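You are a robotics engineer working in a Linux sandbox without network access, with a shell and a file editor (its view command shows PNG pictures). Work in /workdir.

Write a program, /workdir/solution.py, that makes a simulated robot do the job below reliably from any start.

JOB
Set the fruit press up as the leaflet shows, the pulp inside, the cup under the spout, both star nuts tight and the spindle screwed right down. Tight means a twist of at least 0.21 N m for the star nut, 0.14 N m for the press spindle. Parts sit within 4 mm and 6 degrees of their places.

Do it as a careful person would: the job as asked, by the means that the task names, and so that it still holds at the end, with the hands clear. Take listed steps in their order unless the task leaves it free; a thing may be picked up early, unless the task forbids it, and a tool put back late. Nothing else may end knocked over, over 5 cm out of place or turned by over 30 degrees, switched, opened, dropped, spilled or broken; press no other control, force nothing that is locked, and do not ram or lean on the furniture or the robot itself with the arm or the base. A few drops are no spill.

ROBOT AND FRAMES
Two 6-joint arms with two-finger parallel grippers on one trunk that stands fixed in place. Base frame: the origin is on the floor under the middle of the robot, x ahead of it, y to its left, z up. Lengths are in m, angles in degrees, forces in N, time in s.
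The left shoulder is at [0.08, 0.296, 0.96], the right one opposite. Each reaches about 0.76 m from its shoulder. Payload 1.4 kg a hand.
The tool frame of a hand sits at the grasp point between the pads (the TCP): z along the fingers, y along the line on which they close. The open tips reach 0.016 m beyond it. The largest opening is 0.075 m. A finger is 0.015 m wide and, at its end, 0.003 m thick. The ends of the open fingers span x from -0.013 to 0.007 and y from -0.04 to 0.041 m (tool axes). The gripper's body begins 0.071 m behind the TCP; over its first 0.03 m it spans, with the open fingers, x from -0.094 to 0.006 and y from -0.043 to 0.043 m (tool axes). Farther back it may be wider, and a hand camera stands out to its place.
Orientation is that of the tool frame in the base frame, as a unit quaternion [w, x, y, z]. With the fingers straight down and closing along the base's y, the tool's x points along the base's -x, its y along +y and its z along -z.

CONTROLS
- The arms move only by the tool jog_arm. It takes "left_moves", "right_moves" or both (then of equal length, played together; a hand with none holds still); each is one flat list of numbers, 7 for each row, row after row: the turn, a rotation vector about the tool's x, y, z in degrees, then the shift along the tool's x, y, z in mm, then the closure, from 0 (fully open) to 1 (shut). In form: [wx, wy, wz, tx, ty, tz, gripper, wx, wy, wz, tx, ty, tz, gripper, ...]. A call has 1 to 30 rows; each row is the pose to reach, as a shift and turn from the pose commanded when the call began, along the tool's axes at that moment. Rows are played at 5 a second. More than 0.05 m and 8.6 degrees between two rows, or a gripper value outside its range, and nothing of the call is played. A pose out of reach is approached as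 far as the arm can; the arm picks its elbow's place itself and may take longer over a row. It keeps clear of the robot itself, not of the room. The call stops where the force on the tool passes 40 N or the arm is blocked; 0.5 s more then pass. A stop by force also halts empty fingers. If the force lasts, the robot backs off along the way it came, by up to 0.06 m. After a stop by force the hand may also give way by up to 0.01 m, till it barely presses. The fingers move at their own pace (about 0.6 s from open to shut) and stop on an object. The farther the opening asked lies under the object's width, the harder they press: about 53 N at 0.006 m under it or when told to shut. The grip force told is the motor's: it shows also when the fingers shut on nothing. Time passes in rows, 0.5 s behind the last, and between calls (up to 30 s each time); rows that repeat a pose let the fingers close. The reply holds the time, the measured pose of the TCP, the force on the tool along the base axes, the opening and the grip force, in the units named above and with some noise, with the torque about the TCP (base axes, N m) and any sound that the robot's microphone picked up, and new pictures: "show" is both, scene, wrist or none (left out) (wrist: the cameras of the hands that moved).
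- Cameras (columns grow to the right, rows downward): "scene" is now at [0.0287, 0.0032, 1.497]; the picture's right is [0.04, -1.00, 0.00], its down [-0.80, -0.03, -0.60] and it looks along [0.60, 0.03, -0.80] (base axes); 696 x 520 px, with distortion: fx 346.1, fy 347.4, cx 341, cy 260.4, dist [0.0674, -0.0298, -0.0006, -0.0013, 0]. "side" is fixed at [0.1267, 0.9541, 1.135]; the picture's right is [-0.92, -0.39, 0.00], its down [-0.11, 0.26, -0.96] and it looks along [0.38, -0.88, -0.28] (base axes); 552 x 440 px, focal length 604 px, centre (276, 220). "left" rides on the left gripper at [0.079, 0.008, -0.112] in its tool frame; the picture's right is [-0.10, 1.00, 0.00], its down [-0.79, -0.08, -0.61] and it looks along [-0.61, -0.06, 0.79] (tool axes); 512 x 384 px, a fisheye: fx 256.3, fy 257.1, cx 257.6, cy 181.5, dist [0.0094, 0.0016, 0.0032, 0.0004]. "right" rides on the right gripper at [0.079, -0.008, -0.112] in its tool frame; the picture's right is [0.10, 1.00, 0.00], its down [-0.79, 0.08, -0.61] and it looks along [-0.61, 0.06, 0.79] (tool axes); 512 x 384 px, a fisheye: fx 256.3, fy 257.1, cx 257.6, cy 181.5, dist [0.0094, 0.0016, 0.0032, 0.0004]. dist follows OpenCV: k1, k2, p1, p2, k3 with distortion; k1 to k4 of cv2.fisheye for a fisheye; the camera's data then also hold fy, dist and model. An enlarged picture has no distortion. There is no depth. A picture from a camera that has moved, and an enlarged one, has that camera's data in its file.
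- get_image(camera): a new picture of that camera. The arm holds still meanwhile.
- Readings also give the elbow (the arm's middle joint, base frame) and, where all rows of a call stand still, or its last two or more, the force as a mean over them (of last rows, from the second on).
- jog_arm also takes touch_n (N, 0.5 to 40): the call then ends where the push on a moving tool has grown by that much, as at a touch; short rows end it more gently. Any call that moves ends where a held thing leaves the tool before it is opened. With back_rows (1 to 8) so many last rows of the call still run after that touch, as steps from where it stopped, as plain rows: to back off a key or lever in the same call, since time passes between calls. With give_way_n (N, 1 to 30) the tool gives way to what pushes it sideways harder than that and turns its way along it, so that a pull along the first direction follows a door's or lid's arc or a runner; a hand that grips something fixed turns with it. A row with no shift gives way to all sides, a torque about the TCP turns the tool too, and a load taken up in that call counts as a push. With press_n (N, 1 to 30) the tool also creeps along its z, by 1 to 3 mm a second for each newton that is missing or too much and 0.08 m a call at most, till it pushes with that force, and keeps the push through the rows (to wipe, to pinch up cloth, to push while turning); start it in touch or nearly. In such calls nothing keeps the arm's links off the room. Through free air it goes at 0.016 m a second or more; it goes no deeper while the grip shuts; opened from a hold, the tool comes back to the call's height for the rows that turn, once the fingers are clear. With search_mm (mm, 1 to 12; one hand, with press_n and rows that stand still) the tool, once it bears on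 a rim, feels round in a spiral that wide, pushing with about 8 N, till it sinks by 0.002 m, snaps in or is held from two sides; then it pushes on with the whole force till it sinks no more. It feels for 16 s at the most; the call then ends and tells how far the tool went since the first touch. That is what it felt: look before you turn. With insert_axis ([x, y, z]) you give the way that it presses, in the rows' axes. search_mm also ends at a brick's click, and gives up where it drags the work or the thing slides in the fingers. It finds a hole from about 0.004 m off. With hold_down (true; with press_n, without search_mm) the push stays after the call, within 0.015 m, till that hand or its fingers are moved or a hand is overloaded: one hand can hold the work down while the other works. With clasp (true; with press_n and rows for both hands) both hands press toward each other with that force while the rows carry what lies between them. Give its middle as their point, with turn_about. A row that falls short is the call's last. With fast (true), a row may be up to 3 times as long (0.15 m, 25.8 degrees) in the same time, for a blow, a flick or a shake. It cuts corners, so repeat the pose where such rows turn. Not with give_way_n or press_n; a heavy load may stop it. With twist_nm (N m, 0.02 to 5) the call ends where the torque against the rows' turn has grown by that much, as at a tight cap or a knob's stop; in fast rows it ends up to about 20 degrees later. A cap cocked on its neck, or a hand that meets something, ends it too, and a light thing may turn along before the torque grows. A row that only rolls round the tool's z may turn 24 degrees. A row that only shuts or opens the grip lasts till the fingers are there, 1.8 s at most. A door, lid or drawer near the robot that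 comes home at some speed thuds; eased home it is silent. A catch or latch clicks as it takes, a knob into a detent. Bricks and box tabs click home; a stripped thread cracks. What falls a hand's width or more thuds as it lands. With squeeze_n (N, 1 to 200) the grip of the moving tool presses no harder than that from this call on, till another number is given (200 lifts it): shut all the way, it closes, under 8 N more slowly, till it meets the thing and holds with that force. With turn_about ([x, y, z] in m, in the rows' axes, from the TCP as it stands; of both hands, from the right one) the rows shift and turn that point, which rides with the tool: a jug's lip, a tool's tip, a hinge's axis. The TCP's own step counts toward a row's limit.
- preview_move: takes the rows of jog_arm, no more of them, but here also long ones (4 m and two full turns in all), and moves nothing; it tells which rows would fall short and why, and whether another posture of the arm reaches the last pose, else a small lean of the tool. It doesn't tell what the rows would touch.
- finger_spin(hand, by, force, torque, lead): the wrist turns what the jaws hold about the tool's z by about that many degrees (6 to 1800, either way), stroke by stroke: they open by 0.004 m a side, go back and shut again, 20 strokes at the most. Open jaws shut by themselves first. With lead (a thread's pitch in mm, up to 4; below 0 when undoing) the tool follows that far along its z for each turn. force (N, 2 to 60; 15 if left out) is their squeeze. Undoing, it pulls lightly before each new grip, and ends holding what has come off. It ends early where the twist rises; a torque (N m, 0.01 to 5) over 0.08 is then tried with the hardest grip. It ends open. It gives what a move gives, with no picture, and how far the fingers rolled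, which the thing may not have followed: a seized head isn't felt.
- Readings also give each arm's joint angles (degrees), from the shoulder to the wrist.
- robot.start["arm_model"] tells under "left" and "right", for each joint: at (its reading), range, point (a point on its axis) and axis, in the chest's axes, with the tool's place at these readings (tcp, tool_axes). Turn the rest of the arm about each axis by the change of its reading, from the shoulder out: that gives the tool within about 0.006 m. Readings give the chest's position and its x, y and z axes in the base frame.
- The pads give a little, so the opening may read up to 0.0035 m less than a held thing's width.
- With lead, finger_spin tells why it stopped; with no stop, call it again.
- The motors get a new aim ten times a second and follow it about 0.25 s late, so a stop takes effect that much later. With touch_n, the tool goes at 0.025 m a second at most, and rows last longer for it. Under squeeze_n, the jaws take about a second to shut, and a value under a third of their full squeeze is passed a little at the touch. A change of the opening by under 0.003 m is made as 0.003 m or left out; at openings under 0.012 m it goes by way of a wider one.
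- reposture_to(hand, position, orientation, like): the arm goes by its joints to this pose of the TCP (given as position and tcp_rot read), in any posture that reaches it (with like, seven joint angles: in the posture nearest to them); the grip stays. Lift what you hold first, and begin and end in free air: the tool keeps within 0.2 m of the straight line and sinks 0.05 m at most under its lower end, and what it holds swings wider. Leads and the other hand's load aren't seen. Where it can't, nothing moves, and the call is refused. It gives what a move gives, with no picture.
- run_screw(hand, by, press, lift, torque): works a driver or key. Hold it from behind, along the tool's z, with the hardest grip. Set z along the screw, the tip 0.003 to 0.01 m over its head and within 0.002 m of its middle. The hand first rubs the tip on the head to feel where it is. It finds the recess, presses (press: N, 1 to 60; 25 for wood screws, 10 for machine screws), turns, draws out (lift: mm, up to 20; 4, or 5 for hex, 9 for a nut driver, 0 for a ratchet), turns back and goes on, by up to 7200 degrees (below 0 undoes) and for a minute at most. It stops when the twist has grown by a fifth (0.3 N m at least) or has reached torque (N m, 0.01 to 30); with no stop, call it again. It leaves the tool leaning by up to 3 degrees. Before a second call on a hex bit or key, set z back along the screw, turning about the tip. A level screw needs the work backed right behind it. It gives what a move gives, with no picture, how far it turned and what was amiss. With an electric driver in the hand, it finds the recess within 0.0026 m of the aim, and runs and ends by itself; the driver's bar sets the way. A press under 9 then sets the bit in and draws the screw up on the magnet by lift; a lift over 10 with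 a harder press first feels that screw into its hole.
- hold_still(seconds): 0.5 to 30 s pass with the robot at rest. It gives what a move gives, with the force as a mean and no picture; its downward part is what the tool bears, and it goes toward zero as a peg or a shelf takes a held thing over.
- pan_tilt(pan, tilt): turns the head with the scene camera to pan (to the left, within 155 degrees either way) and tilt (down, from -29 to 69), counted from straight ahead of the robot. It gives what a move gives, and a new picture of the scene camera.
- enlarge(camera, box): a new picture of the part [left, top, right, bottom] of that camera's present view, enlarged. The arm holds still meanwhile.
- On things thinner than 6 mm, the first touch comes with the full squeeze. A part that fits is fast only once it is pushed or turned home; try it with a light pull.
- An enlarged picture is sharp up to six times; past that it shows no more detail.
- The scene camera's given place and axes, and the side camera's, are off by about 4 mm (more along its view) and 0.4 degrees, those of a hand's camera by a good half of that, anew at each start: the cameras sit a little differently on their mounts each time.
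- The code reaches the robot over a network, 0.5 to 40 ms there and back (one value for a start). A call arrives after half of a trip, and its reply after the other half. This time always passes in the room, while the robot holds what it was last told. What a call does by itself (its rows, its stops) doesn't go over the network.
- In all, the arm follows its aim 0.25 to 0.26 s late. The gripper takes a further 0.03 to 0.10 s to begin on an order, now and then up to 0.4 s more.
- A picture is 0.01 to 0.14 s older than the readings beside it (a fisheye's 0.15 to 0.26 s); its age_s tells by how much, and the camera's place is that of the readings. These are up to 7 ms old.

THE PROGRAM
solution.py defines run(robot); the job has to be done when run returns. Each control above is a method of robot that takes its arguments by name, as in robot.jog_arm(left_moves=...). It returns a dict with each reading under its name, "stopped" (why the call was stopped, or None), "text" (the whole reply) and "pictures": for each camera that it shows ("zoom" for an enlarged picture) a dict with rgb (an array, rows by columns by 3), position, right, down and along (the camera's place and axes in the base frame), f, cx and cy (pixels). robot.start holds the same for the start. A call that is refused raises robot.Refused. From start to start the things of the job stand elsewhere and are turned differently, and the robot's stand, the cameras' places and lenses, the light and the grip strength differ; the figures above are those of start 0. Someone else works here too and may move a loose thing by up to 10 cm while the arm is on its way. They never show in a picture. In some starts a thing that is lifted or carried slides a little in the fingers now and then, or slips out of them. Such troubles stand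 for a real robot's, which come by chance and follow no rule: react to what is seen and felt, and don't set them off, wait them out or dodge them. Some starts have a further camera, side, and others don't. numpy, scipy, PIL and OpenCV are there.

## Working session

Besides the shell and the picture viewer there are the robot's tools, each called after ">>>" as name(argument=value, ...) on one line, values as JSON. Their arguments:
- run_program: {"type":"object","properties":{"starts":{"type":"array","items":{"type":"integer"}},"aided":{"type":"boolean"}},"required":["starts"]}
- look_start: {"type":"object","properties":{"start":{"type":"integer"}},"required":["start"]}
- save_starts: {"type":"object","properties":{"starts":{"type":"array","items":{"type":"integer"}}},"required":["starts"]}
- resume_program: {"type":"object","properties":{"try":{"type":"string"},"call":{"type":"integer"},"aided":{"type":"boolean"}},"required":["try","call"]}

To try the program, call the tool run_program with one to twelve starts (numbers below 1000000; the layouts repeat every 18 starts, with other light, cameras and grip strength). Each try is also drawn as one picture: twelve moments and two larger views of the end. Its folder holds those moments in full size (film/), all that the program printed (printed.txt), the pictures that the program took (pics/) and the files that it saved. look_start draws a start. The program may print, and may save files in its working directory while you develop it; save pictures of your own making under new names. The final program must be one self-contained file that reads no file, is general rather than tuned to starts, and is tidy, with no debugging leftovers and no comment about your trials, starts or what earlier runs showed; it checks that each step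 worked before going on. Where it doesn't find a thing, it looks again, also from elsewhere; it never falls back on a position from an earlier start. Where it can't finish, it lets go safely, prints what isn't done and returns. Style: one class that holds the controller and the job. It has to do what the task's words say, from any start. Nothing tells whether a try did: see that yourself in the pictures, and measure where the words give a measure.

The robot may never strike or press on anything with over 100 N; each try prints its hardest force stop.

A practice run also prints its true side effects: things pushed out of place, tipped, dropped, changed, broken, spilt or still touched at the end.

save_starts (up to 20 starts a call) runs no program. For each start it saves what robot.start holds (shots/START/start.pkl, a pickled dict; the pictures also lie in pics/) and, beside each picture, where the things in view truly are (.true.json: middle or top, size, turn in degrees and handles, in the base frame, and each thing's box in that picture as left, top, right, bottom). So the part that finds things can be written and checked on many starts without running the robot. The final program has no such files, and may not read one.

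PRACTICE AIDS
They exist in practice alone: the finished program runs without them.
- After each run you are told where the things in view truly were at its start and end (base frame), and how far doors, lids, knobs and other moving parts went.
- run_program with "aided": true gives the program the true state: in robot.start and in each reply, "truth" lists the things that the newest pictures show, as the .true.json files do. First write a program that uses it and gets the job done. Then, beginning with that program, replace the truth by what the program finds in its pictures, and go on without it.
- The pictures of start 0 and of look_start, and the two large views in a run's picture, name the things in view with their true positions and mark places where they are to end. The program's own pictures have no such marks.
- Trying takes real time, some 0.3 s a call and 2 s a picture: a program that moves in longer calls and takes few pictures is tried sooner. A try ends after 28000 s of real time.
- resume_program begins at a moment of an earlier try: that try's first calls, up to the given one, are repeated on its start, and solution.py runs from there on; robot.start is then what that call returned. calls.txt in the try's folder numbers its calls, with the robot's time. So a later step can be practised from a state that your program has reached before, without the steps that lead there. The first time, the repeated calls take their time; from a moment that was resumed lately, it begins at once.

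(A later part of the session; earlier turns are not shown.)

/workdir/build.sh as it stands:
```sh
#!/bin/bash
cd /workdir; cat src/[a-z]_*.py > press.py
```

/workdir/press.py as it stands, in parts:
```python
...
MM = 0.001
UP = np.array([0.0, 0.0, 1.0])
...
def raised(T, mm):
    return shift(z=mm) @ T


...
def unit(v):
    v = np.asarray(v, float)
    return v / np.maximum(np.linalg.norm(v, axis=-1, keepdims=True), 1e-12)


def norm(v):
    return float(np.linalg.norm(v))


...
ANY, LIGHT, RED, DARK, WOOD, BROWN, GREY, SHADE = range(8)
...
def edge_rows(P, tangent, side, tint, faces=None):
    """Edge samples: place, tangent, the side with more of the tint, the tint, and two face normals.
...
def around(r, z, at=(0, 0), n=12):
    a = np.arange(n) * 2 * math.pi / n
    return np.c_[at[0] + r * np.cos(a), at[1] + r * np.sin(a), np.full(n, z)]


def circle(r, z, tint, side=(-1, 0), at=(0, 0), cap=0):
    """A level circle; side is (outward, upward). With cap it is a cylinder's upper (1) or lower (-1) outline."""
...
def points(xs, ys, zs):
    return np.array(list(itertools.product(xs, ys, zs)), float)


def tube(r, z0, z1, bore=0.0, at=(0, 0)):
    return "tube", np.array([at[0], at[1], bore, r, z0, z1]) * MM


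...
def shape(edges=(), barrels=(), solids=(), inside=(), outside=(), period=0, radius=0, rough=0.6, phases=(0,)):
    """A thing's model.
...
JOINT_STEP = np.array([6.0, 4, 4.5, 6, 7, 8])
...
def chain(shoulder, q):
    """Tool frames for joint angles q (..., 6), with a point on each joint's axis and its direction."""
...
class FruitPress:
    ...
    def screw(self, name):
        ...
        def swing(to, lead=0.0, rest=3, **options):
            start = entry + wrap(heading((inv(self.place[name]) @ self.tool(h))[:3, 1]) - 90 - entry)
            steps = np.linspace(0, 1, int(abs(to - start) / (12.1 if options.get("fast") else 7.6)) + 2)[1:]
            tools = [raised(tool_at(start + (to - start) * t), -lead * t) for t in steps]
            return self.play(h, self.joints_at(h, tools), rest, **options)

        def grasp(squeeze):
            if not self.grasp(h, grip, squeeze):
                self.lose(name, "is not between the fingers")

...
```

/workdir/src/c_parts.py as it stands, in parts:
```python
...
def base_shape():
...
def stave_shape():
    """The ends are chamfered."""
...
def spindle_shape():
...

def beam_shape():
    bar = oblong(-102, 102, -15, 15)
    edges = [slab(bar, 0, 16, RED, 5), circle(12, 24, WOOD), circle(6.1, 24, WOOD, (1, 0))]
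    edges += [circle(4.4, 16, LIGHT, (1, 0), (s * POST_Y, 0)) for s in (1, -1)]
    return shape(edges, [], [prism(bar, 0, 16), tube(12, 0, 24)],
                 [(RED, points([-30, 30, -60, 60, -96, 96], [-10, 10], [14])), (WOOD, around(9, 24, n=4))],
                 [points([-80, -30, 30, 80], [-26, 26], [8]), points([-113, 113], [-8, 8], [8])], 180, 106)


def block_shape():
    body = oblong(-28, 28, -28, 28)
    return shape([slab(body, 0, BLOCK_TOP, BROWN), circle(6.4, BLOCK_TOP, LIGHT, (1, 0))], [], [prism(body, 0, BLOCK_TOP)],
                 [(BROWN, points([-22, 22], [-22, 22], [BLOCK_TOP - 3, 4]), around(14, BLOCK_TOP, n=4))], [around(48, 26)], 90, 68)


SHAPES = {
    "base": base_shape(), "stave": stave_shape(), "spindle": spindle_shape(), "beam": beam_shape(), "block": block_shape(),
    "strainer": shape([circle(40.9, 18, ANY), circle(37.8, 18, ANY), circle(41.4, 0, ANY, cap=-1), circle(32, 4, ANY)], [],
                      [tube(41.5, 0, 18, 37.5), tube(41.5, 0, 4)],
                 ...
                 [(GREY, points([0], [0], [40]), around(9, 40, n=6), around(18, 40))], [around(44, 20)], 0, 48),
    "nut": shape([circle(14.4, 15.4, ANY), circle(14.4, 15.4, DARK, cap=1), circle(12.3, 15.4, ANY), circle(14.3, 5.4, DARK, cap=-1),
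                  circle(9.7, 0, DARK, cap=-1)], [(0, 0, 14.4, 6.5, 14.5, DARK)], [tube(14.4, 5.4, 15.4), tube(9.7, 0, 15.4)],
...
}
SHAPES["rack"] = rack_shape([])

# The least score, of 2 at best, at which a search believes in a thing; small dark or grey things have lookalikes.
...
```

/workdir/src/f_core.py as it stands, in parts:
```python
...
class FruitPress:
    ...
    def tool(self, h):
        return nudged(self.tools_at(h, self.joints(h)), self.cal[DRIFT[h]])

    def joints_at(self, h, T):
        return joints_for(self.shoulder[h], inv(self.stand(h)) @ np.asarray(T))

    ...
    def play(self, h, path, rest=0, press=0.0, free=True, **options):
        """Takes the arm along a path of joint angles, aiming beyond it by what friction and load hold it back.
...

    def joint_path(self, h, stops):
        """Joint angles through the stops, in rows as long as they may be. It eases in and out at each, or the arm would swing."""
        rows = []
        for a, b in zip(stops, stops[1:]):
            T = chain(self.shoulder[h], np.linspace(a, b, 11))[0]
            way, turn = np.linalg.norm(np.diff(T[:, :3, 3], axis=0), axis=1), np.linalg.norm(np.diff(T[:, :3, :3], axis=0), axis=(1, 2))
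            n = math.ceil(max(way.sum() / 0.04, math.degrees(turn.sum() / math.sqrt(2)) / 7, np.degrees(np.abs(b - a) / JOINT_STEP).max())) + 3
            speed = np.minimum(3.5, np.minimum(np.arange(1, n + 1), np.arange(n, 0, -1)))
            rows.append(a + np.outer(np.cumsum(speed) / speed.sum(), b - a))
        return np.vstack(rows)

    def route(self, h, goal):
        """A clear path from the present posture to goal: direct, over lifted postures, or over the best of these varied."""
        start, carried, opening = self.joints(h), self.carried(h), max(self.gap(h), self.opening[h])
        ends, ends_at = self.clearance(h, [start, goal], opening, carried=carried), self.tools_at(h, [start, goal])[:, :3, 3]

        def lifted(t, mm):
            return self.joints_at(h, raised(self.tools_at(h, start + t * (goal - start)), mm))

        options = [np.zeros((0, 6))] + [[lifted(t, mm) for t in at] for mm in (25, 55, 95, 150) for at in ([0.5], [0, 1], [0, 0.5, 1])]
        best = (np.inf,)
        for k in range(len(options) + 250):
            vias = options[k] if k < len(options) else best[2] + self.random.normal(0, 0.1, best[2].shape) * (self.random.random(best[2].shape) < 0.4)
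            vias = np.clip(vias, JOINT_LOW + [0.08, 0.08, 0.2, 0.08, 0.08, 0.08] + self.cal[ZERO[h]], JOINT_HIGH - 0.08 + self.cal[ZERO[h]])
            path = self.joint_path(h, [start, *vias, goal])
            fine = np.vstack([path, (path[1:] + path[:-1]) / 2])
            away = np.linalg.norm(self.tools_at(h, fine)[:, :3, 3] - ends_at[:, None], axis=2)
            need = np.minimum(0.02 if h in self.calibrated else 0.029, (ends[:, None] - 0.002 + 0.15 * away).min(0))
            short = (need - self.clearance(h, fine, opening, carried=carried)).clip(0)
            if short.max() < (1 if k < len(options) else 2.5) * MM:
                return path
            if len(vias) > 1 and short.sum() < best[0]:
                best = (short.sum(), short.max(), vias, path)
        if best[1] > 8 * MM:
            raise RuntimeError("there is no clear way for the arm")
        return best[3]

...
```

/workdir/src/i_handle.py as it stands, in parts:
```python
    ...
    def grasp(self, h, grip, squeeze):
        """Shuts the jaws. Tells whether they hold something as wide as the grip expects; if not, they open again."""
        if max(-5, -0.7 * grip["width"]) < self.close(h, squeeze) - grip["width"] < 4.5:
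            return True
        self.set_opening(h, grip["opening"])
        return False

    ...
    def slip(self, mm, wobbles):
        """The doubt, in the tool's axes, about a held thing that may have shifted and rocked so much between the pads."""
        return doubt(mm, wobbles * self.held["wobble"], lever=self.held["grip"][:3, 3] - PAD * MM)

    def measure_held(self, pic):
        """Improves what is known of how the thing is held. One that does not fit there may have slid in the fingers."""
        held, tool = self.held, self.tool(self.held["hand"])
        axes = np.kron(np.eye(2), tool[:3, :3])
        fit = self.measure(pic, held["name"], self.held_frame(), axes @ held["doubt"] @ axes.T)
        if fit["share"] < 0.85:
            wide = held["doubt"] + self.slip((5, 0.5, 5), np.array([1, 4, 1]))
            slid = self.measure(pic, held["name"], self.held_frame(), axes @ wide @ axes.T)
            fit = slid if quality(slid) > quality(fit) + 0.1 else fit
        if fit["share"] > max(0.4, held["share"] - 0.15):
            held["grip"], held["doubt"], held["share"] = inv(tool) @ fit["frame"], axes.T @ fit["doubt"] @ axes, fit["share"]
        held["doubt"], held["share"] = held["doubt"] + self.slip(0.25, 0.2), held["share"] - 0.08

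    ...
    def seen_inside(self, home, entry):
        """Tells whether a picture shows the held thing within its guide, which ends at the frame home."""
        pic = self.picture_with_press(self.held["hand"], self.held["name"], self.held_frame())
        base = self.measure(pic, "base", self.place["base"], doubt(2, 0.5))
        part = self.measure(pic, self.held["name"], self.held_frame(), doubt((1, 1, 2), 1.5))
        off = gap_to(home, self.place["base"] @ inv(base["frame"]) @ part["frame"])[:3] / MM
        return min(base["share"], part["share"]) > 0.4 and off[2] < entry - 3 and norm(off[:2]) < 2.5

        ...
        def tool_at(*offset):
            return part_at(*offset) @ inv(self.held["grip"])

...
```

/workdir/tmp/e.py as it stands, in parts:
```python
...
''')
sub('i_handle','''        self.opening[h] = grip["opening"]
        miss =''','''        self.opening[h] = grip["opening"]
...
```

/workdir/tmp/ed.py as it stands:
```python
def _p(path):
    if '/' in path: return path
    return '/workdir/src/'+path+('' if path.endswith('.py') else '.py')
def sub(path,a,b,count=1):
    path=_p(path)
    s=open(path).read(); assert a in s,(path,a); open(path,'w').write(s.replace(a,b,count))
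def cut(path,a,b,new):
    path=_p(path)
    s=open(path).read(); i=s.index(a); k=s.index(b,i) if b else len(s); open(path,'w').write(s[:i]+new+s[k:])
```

View /workdir/tmp/m.png

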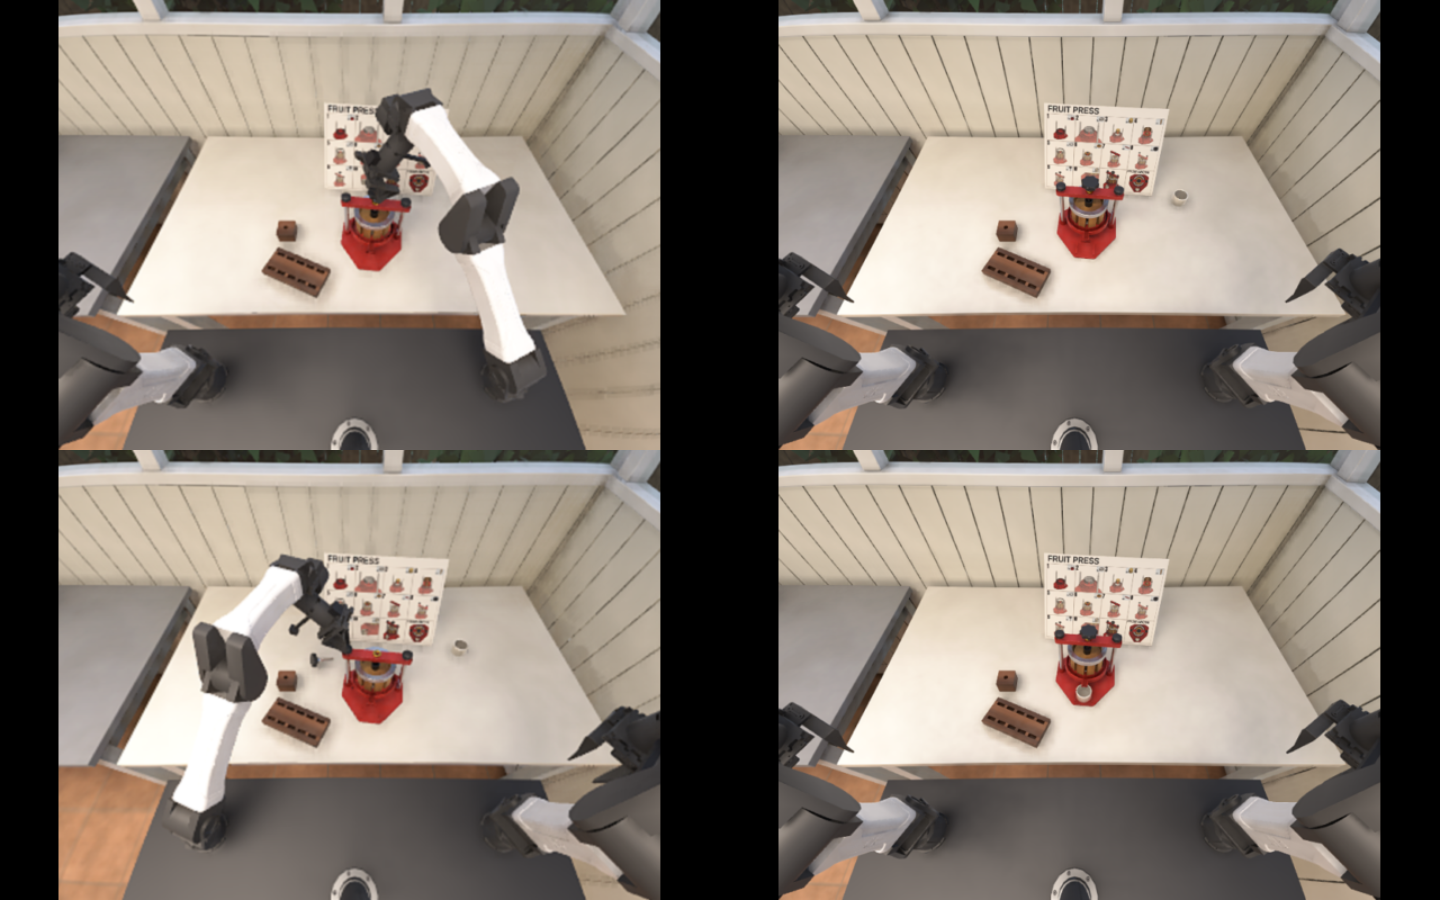

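```bash
cd /workdir && cp -r src old/src_030 && python - <<'E'
import sys; sys.path.insert(0,'tmp')
from ed import *
# pacing
cut('f_core','    def joint_path(self, h, stops):','    def route(','''    def paced(self, h, Q, turn=7.0):
        """Rows along the postures Q, as long as they may be and turning by turn at most. They ease in and out, or the arm would swing."""
        T = chain(self.shoulder[h], Q)[0]
        ways, turns = np.linalg.norm(np.diff(T[:, :3, 3], axis=0), axis=1), np.linalg.norm(np.diff(T[:, :3, :3], axis=0), axis=(1, 2))
        needs = [ways / 0.04, np.degrees(turns / math.sqrt(2)) / turn, np.degrees(np.abs(np.diff(Q, axis=0)) / JOINT_STEP).max(1)]
        due = np.r_[0, np.cumsum(np.max(needs, 0) + 1e-6)]
        n = math.ceil(due[-1]) + 3
        done = np.cumsum(np.minimum(3.5, np.minimum(np.arange(1, n + 1), np.arange(n, 0, -1))))
        return np.stack([np.interp(done / done[-1] * due[-1], due, q) for q in np.transpose(Q)], 1)

    def joint_path(self, h, stops):
        return np.vstack([self.paced(h, np.linspace(a, b, 11)) for a, b in zip(stops, stops[1:])])

''')
cut('j_screw','            steps = np.linspace(0, 1, int(abs(to - start)','        def grasp(squeeze):','''            tools = [raised(tool_at(start + (to - start) * t), -lead * t) for t in np.linspace(0, 1, 40)]
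            return self.play(h, self.paced(h, self.joints_at(h, tools), 12 if options.get("fast") else 7), rest, **options)

''')
# slide doubt
sub('i_handle','''            wide = held["doubt"] + self.slip((5, 0.5, 5), np.array([1, 4, 1]))
''','''            down = np.r_[tool[2, :3] * [1, 0, 1], 0, 0, 0] * 5 * MM
            wide = held["doubt"] + np.outer(down, down) + self.slip((1.5, 0.3, 1.5), np.array([1, 4, 1]))
''')
sub('i_handle','One that does not fit there may have slid in the fingers.','One that does not fit there may have slid down or tipped.')
sub('i_handle','off[2] < entry - 3 and','off[2] < entry - 4.2 and')
cut('c_parts','    "nut": shape(','}\nSHAPES["rack"]','')
sub('c_parts','''    "base": base_shape(), "stave": stave_shape(), "spindle": spindle_shape(), "beam": beam_shape(), "block": block_shape(),
''','''    "base": base_shape(), "stave": stave_shape(), "spindle": spindle_shape(), "beam": beam_shape(), "block": block_shape(), "nut": nut_shape(),
''')
sub('c_parts','def beam_shape():','''def nut_shape():
    """A knob with a domed top, on a round hub that tells its size best."""
    out = around(1, 0, n=24)
    dome = [edge_rows(around(r, z, n=24), np.cross(UP, out), -UP, ANY, (unit(out * a + UP), unit(out * b + UP)))
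            for r, z, a, b in ((4.1, 18.1, 0.08, 0.24), (8.2, 17.1, 0.24, 0.4))]
    return shape([circle(14.4, 15.4, ANY), circle(14.4, 15.4, DARK, cap=1), circle(12.3, 15.4, ANY), circle(14.3, 5.4, DARK, cap=-1),
                  circle(9.7, 0, DARK, cap=-1), *dome], [(0, 0, 14.4, 6.5, 14.5, DARK), *[(0, 0, 9.7, z, z + 3, DARK) for z in (0.2, 1, 1.8)]],
                 [tube(14.4, 5.4, 15.4), tube(9.7, 0, 15.4), tube(8, 0, 17.2)],
                 [(DARK, points([0], [0], [10]), around(11.5, 10, n=12))], [around(24, 9), around(31, 9)], 0, 23, 0.35)


def beam_shape():''')
E
./build.sh && grep -n "nut" src/c_parts.py | head; sed -n 125,175p runs/024_start32/log.txt | cut -c1-170; grep -n -E "PRINT|CHOOSE|FOUND|SITS" runs/024_start32/log.txt | cut -c1-150 | head -60
```

```text
71:def nut_shape():
98:    "base": base_shape(), "stave": stave_shape(), "spindle": spindle_shape(), "beam": beam_shape(), "block": block_shape(), "nut": nut_shape(),
117:BELIEF = {"cup": 1.55, "nut": 1.5, "stave": 1.35}
169:    "nut": grips((0, 0, 12.5), [0], [*TILTS, *range(-60, -24, 6)], 29, 45),
210:THREADS = {"nut": (POST_SHOULDER + 16, 1.25, 0.35), "spindle": (BUSH_TOP - SPINDLE_COLLAR, 2.0, 0.29)}
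[130 305s]   held 0.5 0.4 0.9 0.4 1.0 0.5 TRUTH stave3 -3.3 0.6 1.3 tilt 1 est 0.6 off -0.6 5.3 -0.4
[135 313s]   settle True 5 1.8 -2.6 4.5 -0.3 -0.6 0.5 -> 0.5 -0.5 2.3 0.1 -0.3 1.3
[136 315s]   glide -0.2 0.7 -11.3 err 1.5 1.4 7.9 0.6 -0.1 -0.1 F 6.8 -1.1 11.0 
[137 315s]   measure base 0.73/0.64 0.0 0.2 -1.1 0.0 -0.2 0.1
[137 315s]   measure stave3 0.71/0.64 0.0 0.7 -0.8 1.5 -0.5 0.2
[137 315s]   seen_inside False
[138 317s]   glide -1.4 -0.6 1.1 err -0.2 0.3 0.6 -0.0 0.1 -0.0 F 0.5 -0.7 -4.2 
[139 317s]   base right True share 0.73 moved -0.3 0.0 0.2 0.0 0.0 -0.0 | base -0.1 0.1 -0.0 -0.0
[139 317s]   measure stave3 0.69/0.63 0.2 1.3 -0.9 1.1 -0.4 0.1
[139 317s]   measure stave3 0.65/0.62 -0.8 -3.9 -2.0 -2.7 0.1 0.2
[139 317s]   held 0.5 0.4 0.9 0.4 0.9 0.5 TRUTH stave3 -3.0 0.1 1.3 tilt 0 est 1.2 off -0.6 5.2 -0.3
[140 319s]   settle True 1 0.3 1.7 -0.5 1.1 -0.4 0.1 -> -0.1 -0.3 -1.9 0.8 -0.3 -0.6
[141 321s]   glide 0.5 1.3 -7.0 err 0.5 -0.1 6.6 0.3 -0.1 -0.2 F -8.5 -3.5 1.3 
[142 321s]   measure base 0.73/0.63 0.2 -0.1 -0.7 -0.0 -0.1 0.0
[142 321s]   measure stave3 0.64/0.60 -0.2 -1.0 0.8 -0.8 0.2 0.1
[142 321s]   seen_inside False
[144 326s]   glide 0.3 1.6 -5.5 err 0.5 0.1 6.2 0.1 -0.5 -0.1 F -12.2 -3.9 1.2 
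[145 326s]   measure base 0.74/0.64 0.1 0.4 -0.8 0.0 -0.2 0.2
[145 326s]   measure stave3 0.66/0.60 -0.1 0.0 -0.7 -0.5 0.2 0.1
[145 326s]   seen_inside False
[146 328s]   glide -0.3 -1.7 2.8 err -0.6 0.4 -0.6 -0.0 0.1 -0.1 F -11.1 -2.3 -2.2 
[147 328s]   base right True share 0.73 moved -0.1 -0.2 -0.1 0.0 -0.0 -0.0 | base -0.1 -0.1 -0.0 -0.0
[147 328s]   measure stave3 0.70/0.63 -0.0 0.3 -0.4 -0.0 0.1 0.0
[147 328s]   measure stave3 0.70/0.64 0.2 0.9 -1.3 -1.0 0.5 0.0
[147 328s]   held 0.4 0.4 0.9 0.3 0.9 0.5 TRUTH stave3 -3.6 -0.2 0.8 tilt 1 est 0.3 off -0.5 5.3 -0.3
[151 334s]   settle True 4 -0.5 0.8 -0.9 -0.1 0.2 0.0 -> -0.4 0.1 -0.9 -0.3 0.3 -0.2
[152 336s]   glide 0.1 -0.5 -8.1 err -0.1 1.1 4.5 0.7 0.3 -0.0 F 5.3 1.3 7.2 
[153 336s]   measure base 0.72/0.63 0.5 -0.2 -0.6 0.1 -0.1 -0.0
[153 336s]   measure stave3 0.68/0.62 0.0 -0.0 -0.8 -0.8 0.5 -0.1
[153 336s]   seen_inside False
[155 340s]   glide 1.1 -0.0 -3.7 err -0.3 -0.3 4.6 -0.0 -0.3 -0.0 F -10.6 -3.0 0.1 
[156 340s]   measure base 0.71/0.62 0.3 -1.1 -0.1 0.0 -0.1 -0.1
[156 340s]   measure stave3 0.70/0.63 0.0 0.0 -0.4 -0.9 0.5 -0.1
[156 340s]   seen_inside False
[157 342s]   glide 1.7 3.8 4.4 err 0.8 -0.1 0.8 0.1 -0.2 -0.2 F -12.1 -3.8 -2.1 
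[158 342s]   base right True share 0.72 moved -0.1 0.2 0.0 0.0 -0.0 0.0 | base -0.1 0.1 -0.0 0.0
[158 342s]   measure stave3 0.78/0.69 0.2 0.0 -0.2 -0.4 0.1 0.0
[158 342s]   measure stave3 0.75/0.68 -0.0 -0.4 -0.6 -4.3 1.6 -0.1
[158 342s]   held 0.4 0.4 0.9 0.3 0.9 0.5 TRUTH stave3 -2.4 0.8 0.4 tilt 1 est 0.3 off -0.4 5.2 -0.3
[159 345s]   settle True 1 1.1 -0.3 0.6 -0.3 -0.1 -0.2 -> 0.2 0.5 1.5 -0.0 0.3 -0.7
[160 347s]   glide -0.4 -0.5 -10.5 err -1.2 1.7 5.9 1.3 0.5 -0.1 F 7.6 0.7 9.2 
[161 347s]   measure base 0.74/0.64 -0.7 1.9 -0.7 0.0 -0.1 0.3
[161 347s]   measure stave3 0.64/0.61 -0.0 -0.9 0.9 -0.9 -0.2 0.2
[161 347s]   seen_inside False
[163 351s]   glide 1.1 2.4 -4.3 err -0.7 -1.1 5.0 -0.1 -0.1 -0.1 F -12.4 -3.9 -0.1 
[164 351s]   measure base 0.74/0.64 0.2 0.8 -0.4 0.1 -0.1 0.1
[164 351s]   measure stave3 0.68/0.62 -0.0 0.0 -0.5 -0.8 0.3 -0.0
[164 351s]   seen_inside False
[165 353s]   glide -0.6 -4.0 4.0 err 0.5 0.2 2.6 0.2 -0.0 0.1 F 1.1 1.6 -3.7 
[166 353s]   base right True share 0.73 moved 0.3 -0.4 -0.1 -0.0 -0.0 -0.0 | base 0.2 -0.2 0.0 -0.0
[166 353s]   measure stave3 0.66/0.60 0.1 -0.3 0.2 0.1 -0.1 0.0
16:[37 100s] CHOOSE strainer -> seat right tilt 10 w 7.5 drop 12.5 via (0, 0, 35) effort 1.6 at 439.5 -533.5
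38:[54 131s] SITS strainer True -0.8 -0.4 -0.7 targetTRUTH strainer -0.1 -1.0 -0.5 tilt 0 est 0.0 off -0.1 6.5 0.8
40:[54 131s] CHOOSE parcel -> seat left tilt 54 w 59 drop 0 via (0, 0, 35) effort 0.9 at 407.6 293.7
62:[77 176s] SITS parcel True 0.0 0.7 0.6 targetTRUTH parcel 1.1 -1.3 -1.5 tilt 0 est 0.0 off -0.2 6.2 0.1
64:[77 176s] CHOOSE stave4 -> slot6 right tilt 48 w 24 drop 0 via (0, 0, 100) effort 2.0 at 372.6 54.2
85:[98 243s] SITS stave4 True 0.4 0.6 -0.2 targetTRUTH stave4 -0.5 -0.8 -0.5 tilt 0 est 0.0 off 0.2 5.8 -0.3
87:[98 243s] CHOOSE stave9 -> slot5 right tilt 54 w 24 drop 11 via (0, 28, 36) effort 3.3 at 424.4 53.0
108:[117 277s] SITS stave9 True 0.6 -0.2 -0.2 targetTRUTH stave9 -0.1 -1.4 -0.5 tilt 0 est 0.0 off -0.4 5.5 -0.4
110:[117 277s] CHOOSE stave3 -> slot4 right tilt 36 w 9 drop 0 via (0, 28, 36) effort 1.1 at 371.2 92.7
191:[177 369s] SITS stave3 True -0.8 0.3 0.1 targetTRUTH stave3 -0.7 -0.2 -0.5 tilt 0 est 0.0 off -0.5 5.5 -0.3
193:[177 369s] CHOOSE stave2 -> slot3 right tilt 18 w 9 drop 0 via (0, 28, 36) effort 1.4 at 374.6 128.8
284:PRINT Trying again: the stave2 does not go in. 
368:PRINT Trying again: the stave2 does not go in. 
378:[307 558s] CHOOSE stave2 -> slot3 right tilt 18 w 9 drop 0 via (0, 28, 36) effort 1.0 at 487.8 -418.4
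380:PRINT Trying again: the stave2 is not where it was. 
395:[318 569s] FOUND stave2 366.9 159.3 753.2 lean 3
396:[318 569s] CHOOSE stave2 -> slot3 right tilt 60 w 24 drop 11 via (0, 28, 36) effort 5.0 at 366.9 159.3
421:[341 611s] SITS stave2 True -0.1 -0.6 -0.6 targetTRUTH stave2 0.1 -1.0 -0.5 tilt 0 est 0.0 off 0.2 5.1 -0.2
423:[341 611s] CHOOSE stave1 -> slot7 right tilt 60 w 9 drop 0 via (0, 0, 100) effort 1.1 at 377.5 164.5
429:PRINT Trying again: the stave1 is not between the fingers. 
436:[356 641s] FOUND stave1 368.0 194.0 754.3 lean 3
437:[356 641s] CHOOSE stave1 -> slot7 right tilt 60 w 9 drop 0 via (0, 0, 100) effort 6.0 at 368.0 194.0
439:PRINT Trying again: the stave1 is not where it was. 
444:[366 663s] FOUND stave1 368.1 194.3 754.2 lean 3
445:[366 663s] CHOOSE stave1 -> slot7 right tilt 60 w 9 drop 0 via (0, 0, 100) effort 4.8 at 368.1 194.3
447:PRINT Trying again: the stave1 is not where it was. 
452:[376 684s] FOUND stave1 368.3 194.4 754.1 lean 3
453:[376 684s] CHOOSE stave1 -> slot7 right tilt 60 w 9 drop 0 via (0, 0, 100) effort 4.0 at 368.3 194.4
455:PRINT Trying again: the stave1 is not where it was. 
460:[386 705s] FOUND stave1 368.5 194.5 754.0 lean 3
461:[386 705s] CHOOSE stave1 -> slot7 right tilt 60 w 9 drop 0 via (0, 0, 100) effort 3.5 at 368.5 194.5
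463:PRINT Trying again: the stave1 is not where it was. 
468:[396 726s] FOUND stave1 368.6 194.6 753.9 lean 3
469:[396 726s] CHOOSE stave1 -> slot7 right tilt 60 w 9 drop 0 via (0, 0, 100) effort 3.0 at 368.6 194.6
471:PRINT Trying again: the stave1 is not where it was. 
476:[406 746s] FOUND stave1 368.8 194.7 753.7 lean 3
477:[406 746s] CHOOSE stave1 -> slot7 right tilt 60 w 9 drop 0 via (0, 0, 100) effort 2.7 at 368.8 194.7
479:PRINT Trying again: the stave1 is not where it was. 
484:[416 767s] FOUND stave1 368.9 194.7 753.6 lean 3
485:[416 767s] CHOOSE stave1 -> slot7 right tilt 60 w 9 drop 0 via (0, 0, 100) effort 2.5 at 368.9 194.7
487:PRINT Trying again: the stave1 is not where it was. 
488:PRINT Stopped: too many attempts have failed. Not done: the staves, the hoop, the pressing plate, the cross beam, the first star nut, the second s
```

```bash
cd /workdir && sed -n 193,378p runs/024_start32/log.txt | grep -E "held|glide|CHOOSE|PRINT|close" | sed -E 's/ off .*//' | cut -c1-130 | head -70; W=1.6 timeout 100 python tmp/crop.py 440 3 1 024_start32:185:stave 024_start32:187:stave 024_start32:189:stave 024_start32:130:stave 024_start32:137:stave 024_start32:147:stave 2>&1 | tail -1; ls runs/024_start32/fit | grep stave2 | head -12
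```

```text
[177 369s] CHOOSE stave2 -> slot3 right tilt 18 w 9 drop 0 via (0, 28, 36) effort 1.4 at 374.6 128.8
[180 377s]   glide 7.3 2.0 3.1 err 1.8 0.7 3.1 0.5 -0.4 -0.1 F 8.3 13.5 1.2 
[184 384s]   glide 2.2 2.5 -24.7 err 1.2 1.3 2.3 0.4 0.1 0.1 F 0.1 -0.5 2.8 
[186 387s]   close 1 gap 8.1 37.2
[189 392s]   held 0.5 0.3 0.8 0.2 0.4 0.5 TRUTH stave2 3.6 -3.0 0.6 tilt 4 est 4.3
[191 397s]   held 0.5 0.3 0.7 0.2 0.4 0.4 TRUTH stave2 1.2 0.1 -1.0 tilt 1 est 0.3
[193 400s]   glide -2.0 2.3 -7.2 err 1.0 -0.5 0.8 0.3 -0.1 -0.2 F -0.8 -0.7 3.1 
[194 400s]   held 0.5 0.3 0.7 0.2 0.4 0.4 TRUTH stave2 0.5 0.9 -2.4 tilt 1 est 0.2
[198 407s]   glide -0.5 0.8 -10.3 err 1.2 1.0 2.9 0.3 -0.2 -0.2 F 3.0 0.7 6.7 
[200 410s]   glide -0.9 -0.6 6.1 err -4.0 -1.7 -2.2 -0.3 0.7 -0.1 F 0.2 0.7 -3.5 
[201 410s]   held 0.5 0.3 0.8 0.2 0.4 0.5 TRUTH stave2 -1.1 0.3 -0.2 tilt 0 est 1.1
[203 413s]   glide -0.6 -0.9 -7.1 err -0.1 0.3 2.1 -0.0 -0.0 0.1 F 7.1 3.4 6.6 
[206 418s]   glide 0.8 0.4 -2.9 err 0.1 -0.2 3.2 0.0 -0.3 0.0 F -8.5 -3.1 -0.1 
[208 420s]   glide -1.1 -0.8 5.8 err -1.2 0.2 -0.9 -0.1 0.2 0.1 F 1.9 1.6 -4.1 
[209 420s]   held 0.5 0.3 0.8 0.3 0.5 0.5 TRUTH stave2 -1.5 -0.2 0.6 tilt 0 est 0.4
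[215 430s]   glide -0.1 -0.3 -8.8 err 0.3 0.8 2.8 0.1 -0.2 0.3 F -5.2 -1.0 3.4 
[218 434s]   glide 0.1 0.3 -2.6 err 0.3 0.3 3.0 0.1 -0.3 0.2 F -12.9 -4.1 -0.9 
[220 436s]   glide 3.0 2.0 6.1 err -0.8 -0.2 -0.4 0.1 -0.1 0.3 F -12.6 -4.7 -2.9 
[221 436s]   held 0.5 0.4 0.8 0.3 0.5 0.6 TRUTH stave2 -1.0 -0.4 -0.5 tilt 1 est 0.6
[222 438s]   glide 0.6 0.2 -8.6 err -0.5 -0.4 4.3 -0.1 -0.1 0.2 F -2.8 -1.6 4.2 
[225 443s]   glide 1.7 1.0 -3.3 err -1.3 -0.4 3.4 0.1 -0.2 -0.1 F -12.0 -3.4 -0.6 
[227 445s]   glide -2.5 -2.6 5.6 err 0.3 0.4 0.3 -0.0 0.0 0.0 F 1.0 1.2 -4.4 
[228 445s]   held 0.5 0.3 0.9 0.3 0.5 0.5 TRUTH stave2 -1.6 -0.5 -0.8 tilt 1 est 0.5
[230 449s]   glide 0.1 -0.2 -8.8 err 1.6 1.0 3.4 0.1 -0.5 0.3 F 10.7 4.2 1.8 
[233 453s]   glide -0.5 -0.1 -2.9 err 0.9 1.4 3.1 0.3 -0.2 0.1 F -12.2 -4.0 -0.6 
[235 455s]   glide 4.9 3.1 5.9 err -1.0 -1.2 -1.3 -0.1 0.4 -0.1 F -8.7 -3.5 -1.2 
[236 455s]   held 0.5 0.3 0.9 0.3 0.5 0.6 TRUTH stave2 -0.7 -0.4 -0.5 tilt 1 est 0.2
[238 459s]   glide 0.3 0.5 -8.5 err 1.8 0.3 6.0 0.3 -0.4 -0.4 F 3.5 0.5 7.9 
[241 463s]   glide -0.0 0.7 -5.4 err 1.3 0.3 5.7 0.1 -0.6 -0.1 F -12.4 -3.4 0.1 
PRINT Trying again: the stave2 does not go in. 
[248 475s]   held 0.5 0.3 0.8 0.2 0.4 0.4 TRUTH stave2 -3.4 0.6 0.1 tilt 9 est 9.2
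[250 480s]   held 0.5 0.3 0.7 0.2 0.4 0.4 TRUTH stave2 -1.1 -0.6 0.5 tilt 0 est 0.3
[252 483s]   glide -0.4 2.2 -5.7 err 0.9 -0.9 2.3 0.1 -0.0 -0.2 F 10.3 2.5 1.3 
[253 483s]   held 0.5 0.3 0.7 0.2 0.4 0.4 TRUTH stave2 -0.3 0.7 -1.0 tilt 0 est 0.2
[256 489s]   glide -0.3 0.1 -10.0 err -0.9 -0.5 3.4 0.2 -0.1 -0.1 F 11.4 2.3 2.1 
[258 490s]   glide 1.0 0.8 5.6 err -0.4 -1.1 -0.6 -0.0 0.0 -0.1 F -12.7 -5.6 -3.0 
[259 490s]   held 0.5 0.4 0.8 0.3 0.4 0.5 TRUTH stave2 -0.8 0.4 -0.7 tilt 1 est 0.2
[261 494s]   glide 0.1 0.2 -9.6 err -1.0 0.3 2.8 0.0 0.1 0.4 F 7.9 0.5 9.4 
[264 499s]   glide 1.3 0.4 -2.7 err -1.5 0.2 2.9 0.1 0.1 0.3 F -12.9 -4.8 -0.9 
[266 501s]   glide -0.1 -1.2 6.1 err 0.4 -0.5 -0.6 -0.1 -0.1 -0.1 F -1.0 -0.1 -4.5 
[267 501s]   held 0.5 0.4 0.8 0.3 0.4 0.5 TRUTH stave2 -0.7 0.2 -0.6 tilt 1 est 0.2
[268 503s]   glide -0.3 -0.6 -8.6 err 0.2 1.8 2.2 0.2 -0.1 0.4 F -3.0 0.2 4.6 
[271 508s]   glide 0.2 0.0 -2.4 err 0.1 1.1 2.9 0.2 -0.1 0.2 F -12.9 -4.6 -2.2 
[273 510s]   glide 3.0 1.3 6.2 err -1.1 0.5 -0.3 0.1 0.1 -0.1 F -10.3 -4.0 -2.6 
[274 510s]   held 0.5 0.3 0.9 0.3 0.5 0.5 TRUTH stave2 -0.8 0.2 -0.3 tilt 1 est 0.1
[275 512s]   glide 0.6 -0.2 -8.9 err -1.3 0.3 3.0 0.0 0.2 0.1 F 5.3 2.5 8.5 
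[278 516s]   glide 1.9 0.8 -3.1 err -2.0 0.0 3.3 0.0 0.3 0.1 F -9.0 -2.8 0.5 
[280 518s]   glide -2.6 -3.1 5.7 err 1.3 -0.5 -0.3 -0.1 -0.3 -0.2 F 9.8 4.6 1.3 
[281 518s]   held 0.5 0.3 0.8 0.3 0.5 0.5 TRUTH stave2 -1.3 -0.1 -0.3 tilt 1 est 0.3
[282 521s]   glide -0.4 -0.0 -8.9 err -1.5 0.2 6.0 0.1 -0.2 0.1 F 10.4 4.3 4.2 
[285 525s]   glide 1.9 0.4 -5.6 err 1.4 2.6 3.3 0.6 -0.3 0.1 F -12.9 -4.1 -0.1 
[287 527s]   glide 4.5 2.4 5.7 err -0.2 -0.3 -1.2 0.2 -0.1 -0.2 F -12.0 -4.7 -2.7 
[288 527s]   held 0.5 0.3 0.9 0.3 0.5 0.6 TRUTH stave2 -0.6 0.3 -1.2 tilt 1 est 0.5
[290 531s]   glide 0.4 0.3 -8.7 err 0.2 -0.1 5.2 0.2 -0.3 -0.0 F -2.8 -2.7 6.2 
[293 535s]   glide 0.7 0.5 -5.2 err -0.1 0.2 5.5 0.2 -0.2 0.0 F -12.1 -4.8 0.2 
PRINT Trying again: the stave2 does not go in. 
[300 548s]   held 0.5 0.3 0.7 0.2 0.4 0.4 TRUTH stave2 -1.9 -3.6 -0.6 tilt 1 est 0.3
[302 550s]   held 0.4 0.3 0.7 0.2 0.4 0.3 TRUTH stave2 -2.4 -4.9 -0.6 tilt 1 est 0.2
[303 553s]   glide 0.9 -0.1 -41.0 err 0.7 0.0 -0.1 0.0 0.0 -0.2 F 1.3 -1.1 4.5 
[304 553s]   held 0.4 0.3 0.6 0.2 0.3 0.3 TRUTH stave2 -2.5 -4.7 -1.6 tilt 1 est 0.2
[305 555s]   glide -1.0 -0.4 -2.9 err -0.0 1.1 -0.8 0.2 -0.0 -0.1 F 1.4 0.5 5.3 
[307 558s] CHOOSE stave2 -> slot3 right tilt 18 w 9 drop 0 via (0, 28, 36) effort 1.0 at 487.8 -418.4
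IndexError: list index out of range
0189_stave2.pkl
0191_stave2.pkl
0194_stave2.pkl
0199_stave2.pkl
0201_stave2.pkl
0204_stave2.pkl
0207_stave2.pkl
0209_stave2.pkl
0216_stave2.pkl
0219_stave2.pkl
0221_stave2.pkl
0223_stave2.pkl
```

```bash
cd /workdir && W=1.5 timeout 100 python tmp/crop.py 440 3 1 024_start32:194:stave 024_start32:199:stave 024_start32:204:stave 024_start32:207:stave 024_start32:219:stave 024_start32:265:stave 2>&1 | tail -1; sed -n 193,230p runs/024_start32/log.txt | grep -E "measure|settle" | cut -c1-130
```

```text
[179 376s]   measure rack 0.71/0.65 1.8 -0.4 1.1 0.1 0.0 -0.3
[183 382s]   settle True 3 1.9 0.7 3.1 0.5 -0.4 -0.1 -> -2.4 -2.5 -3.5 -0.1 0.7 0.1
[185 386s]   settle True 1 1.2 1.4 2.3 0.4 0.1 0.1 -> 0.8 0.2 1.1 0.1 0.2 0.0
[189 392s]   measure stave2 0.95/0.80 -0.8 0.5 -1.3 -0.0 0.5 1.3
[191 397s]   measure stave2 1.00/0.82 0.0 0.5 0.2 0.0 0.0 0.2
[194 400s]   measure stave2 0.63/0.58 -0.3 -0.1 -0.1 -0.1 0.1 0.1
[194 400s]   measure stave2 0.75/0.66 -0.3 -1.1 0.2 -0.8 -0.2 -0.3
[197 406s]   settle True 3 0.6 -1.0 0.9 0.2 -0.0 -0.1 -> 0.4 -0.1 1.3 0.5 0.1 -1.3
[199 407s]   measure base 0.68/0.58 1.3 0.0 -0.7 -0.0 -0.0 -0.0
[199 407s]   measure stave2 0.67/0.58 0.0 -0.2 -0.1 -0.3 0.1 0.3
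[201 410s]   measure stave2 0.83/0.72 -0.3 -0.7 0.2 -0.6 0.0 0.4
[202 412s]   settle True 1 -4.8 -2.2 -2.0 -0.8 0.8 0.4 -> 0.9 0.5 -1.9 -0.3 -0.2 -0.2
[204 413s]   measure base 0.68/0.58 0.1 0.1 -1.4 0.2 0.0 -0.1
[204 413s]   measure stave2 0.68/0.58 -0.2 0.0 -0.1 0.0 0.0 0.2
[207 418s]   measure base 0.68/0.58 0.2 -0.2 -0.6 0.1 0.0 -0.1
[207 418s]   measure stave2 0.66/0.57 -0.4 0.3 -0.1 0.1 0.1 0.2
```

View /workdir/tmp/m.png

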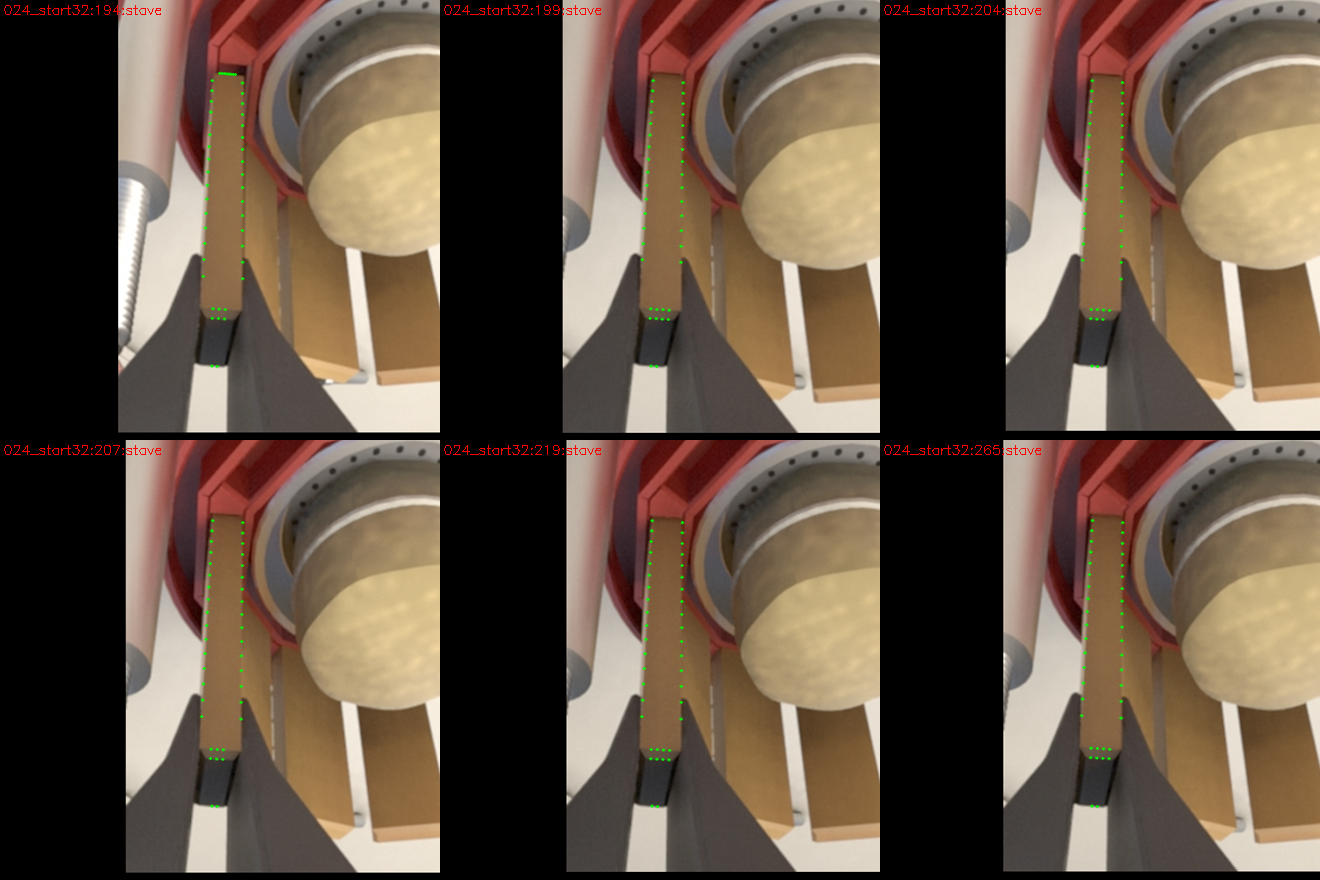

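```bash
cd /workdir && for r in 022_start11 023_start19 023_start23 023_start28 024_start28; do echo == $r; n=$(grep -n "left the tool" runs/$r/log.txt | head -1 | cut -d: -f1); head -$n runs/$r/log.txt | grep CHOOSE | tail -1 | cut -c1-120; tail -n +$n runs/$r/log.txt | grep -E "PRINT|CHOOSE|FOUND|SITS|inspect" | head -12 | cut -c1-130; tail -1 runs/$r/printed.txt | cut -c1-150; done
```

```text
== 022_start11
[33 88s] CHOOSE strainer -> seat right tilt 0 w 7.5 drop 10 via (0, 0, 35) effort 4.0 at 447.5 -504.1
[53 150s] inspect strainer 428.0 -478.6 True 429.5 -476.5 739.2
[53 150s] CHOOSE strainer -> seat right tilt 0 w 7.5 drop 10 via (0, 0, 35) effort 3.9 at 429.5 -476.5
[74 214s] SITS strainer True
[74 214s] CHOOSE parcel -> seat right tilt 42 w 59 drop 0 via (0, 0, 35) effort 0.8 at 502.9 45.1
[92 246s] SITS parcel True
[92 246s] CHOOSE stave4 -> slot5 right tilt 30 w 24 drop 0 via (0, 28, 36) effort 1.8 at 322.6 34.4
[123 314s] SITS stave4 False
[123 314s] CHOOSE stave3 -> slot6 right tilt 18 w 9 drop 0 via (0, 28, 36) effort 1.2 at 323.7 71.5
[143 352s] SITS stave3 True
[143 352s] CHOOSE stave2 -> slot2 right tilt 60 w 9 drop 0 via (0, 0, 100) effort 1.1 at 322.5 107.2
[162 392s] SITS stave2 True
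[162 392s] CHOOSE stave1 -> slot7 right tilt 60 w 9 drop 0 via (0, 0, 100) effort 1.1 at 323.7 141.8
there is no clear way for the arm
== 023_start19
[296 579s] CHOOSE hoop -> seat right tilt 0 w 15.5 drop 0 via (0, 0, 30) effort 0.8 at 566.0 -259.6
PRINT Trying again: the hoop slipped out of the fingers. 
[318 616s] inspect hoop 520.0 -296.8 True 521.3 -299.7 741.8
[318 616s] FOUND hoop 521.3 -299.7 741.8 lean 0
[318 616s] CHOOSE hoop -> seat right tilt 6 w 15.5 drop 0 via (0, 0, 30) effort 0.7 at 521.3 -299.7
[334 646s] SITS hoop True
[334 646s] CHOOSE plate -> seat right tilt 24 w 25.5 drop 0 via (0, 0, 54) effort 0.9 at 352.0 -215.9
[357 686s] SITS plate True
[357 686s] CHOOSE beam -> seat right tilt 24 w 30 drop 0 via (0, 0, 44) effort 1.1 at 243.5 -161.8
[377 722s] SITS beam True
[377 722s] CHOOSE nut0 -> seat right tilt 18 w 29 drop 0 via (0, 0, 25) effort 0.7 at 271.6 -3.4
[393 750s] SITS nut0 True
[469 938s] CHOOSE nut1 -> seat right tilt 42 w 29 drop 0 via (0, 0, 25) effort 0.8 at 308.1 -91.3
The press is set up.
== 023_start23
[66 148s] CHOOSE parcel -> seat left tilt 30 w 59 drop 0 via (0, 0, 35) effort 0.9 at 534.8 64.7
PRINT Trying again: the parcel slipped out of the fingers. 
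[88 190s] FOUND parcel 532.7 65.9 739.7 lean 0
[88 190s] CHOOSE parcel -> seat left tilt 42 w 59 drop 0 via (0, 0, 35) effort 0.9 at 532.7 65.9
[105 222s] SITS parcel True
[105 222s] CHOOSE stave0 -> slot5 left tilt 42 w 9 drop 0 via (0, 28, 36) effort 1.5 at 327.9 210.0
[130 293s] SITS stave0 True
[130 293s] CHOOSE stave1 -> slot6 left tilt 24 w 9 drop 0 via (0, 28, 36) effort 1.8 at 326.9 176.4
[146 324s] SITS stave1 True
[146 324s] CHOOSE stave2 -> slot2 left tilt 60 w 9 drop 0 via (0, 0, 100) effort 1.3 at 328.7 139.0
[166 366s] SITS stave2 True
[166 366s] CHOOSE stave3 -> slot7 left tilt 60 w 9 drop 0 via (0, 0, 100) effort 1.1 at 329.8 103.1
[193 415s] SITS stave3 True
Stopped: too many attempts have failed. Not done: the spindle, the cup.
== 023_start28
[47 106s] CHOOSE strainer -> seat right tilt 10 w 7.5 drop 12.5 via (0, 0, 35) effort 1.6 at 387.2 -401.0
PRINT Trying again: the strainer slipped out of the fingers. 
[69 143s] inspect strainer 997.1 280.6 False 
[71 150s] inspect strainer 389.9 -401.2 False 
[73 156s] inspect strainer 336.0 -381.2 False 
[75 161s] inspect strainer 389.9 -401.2 False 
[77 166s] inspect strainer 336.0 -381.2 False 
[77 166s] inspect strainer 478.5 -49.9 False 
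[79 172s] inspect strainer 220.0 0.0 False 
[82 185s] inspect strainer 220.0 150.0 False 
[85 195s] inspect strainer 220.0 -150.0 False 
[88 204s] inspect strainer 220.0 300.0 False 
[91 214s] inspect strainer 220.0 -300.0 False 
Stopped: too many attempts have failed. Not done: the strainer, the pulp, the staves, the hoop, the pressing plate, the cross beam, the first star nut
== 024_start28
[79 175s] CHOOSE parcel -> seat left tilt 42 w 59 drop 0 via (0, 0, 35) effort 0.8 at 525.4 154.3
PRINT Trying again: the parcel slipped out of the fingers. 
[99 214s] FOUND parcel 508.2 125.6 763.9 lean 10
[99 214s] CHOOSE parcel -> seat left tilt 42 w 59 drop 0 via (0, 0, 35) effort 0.8 at 508.2 125.6
PRINT Trying again: the parcel is not between the fingers. 
[115 247s] FOUND parcel 510.3 124.5 768.0 lean 12
[115 247s] CHOOSE parcel -> seat left tilt 54 w 59 drop 0 via (0, 0, 35) effort 0.9 at 510.3 124.5
PRINT Trying again: the parcel is not between the fingers. 
[129 274s] FOUND parcel 507.8 126.4 770.7 lean 15
[129 274s] CHOOSE parcel -> seat left tilt 60 w 59 drop 0 via (0, 0, 35) effort 0.9 at 507.8 126.4
PRINT Trying again: the parcel is not between the fingers. 
[142 300s] FOUND parcel 505.3 131.6 772.0 lean 20
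[142 300s] CHOOSE parcel -> seat left tilt 66 w 59 drop 0 via (0, 0, 35) effort 0.9 at 505.3 131.6
Stopped: too many attempts have failed. Not done: the pulp, the staves, the hoop, the pressing plate, the cross beam, the first star nut, the second s
```

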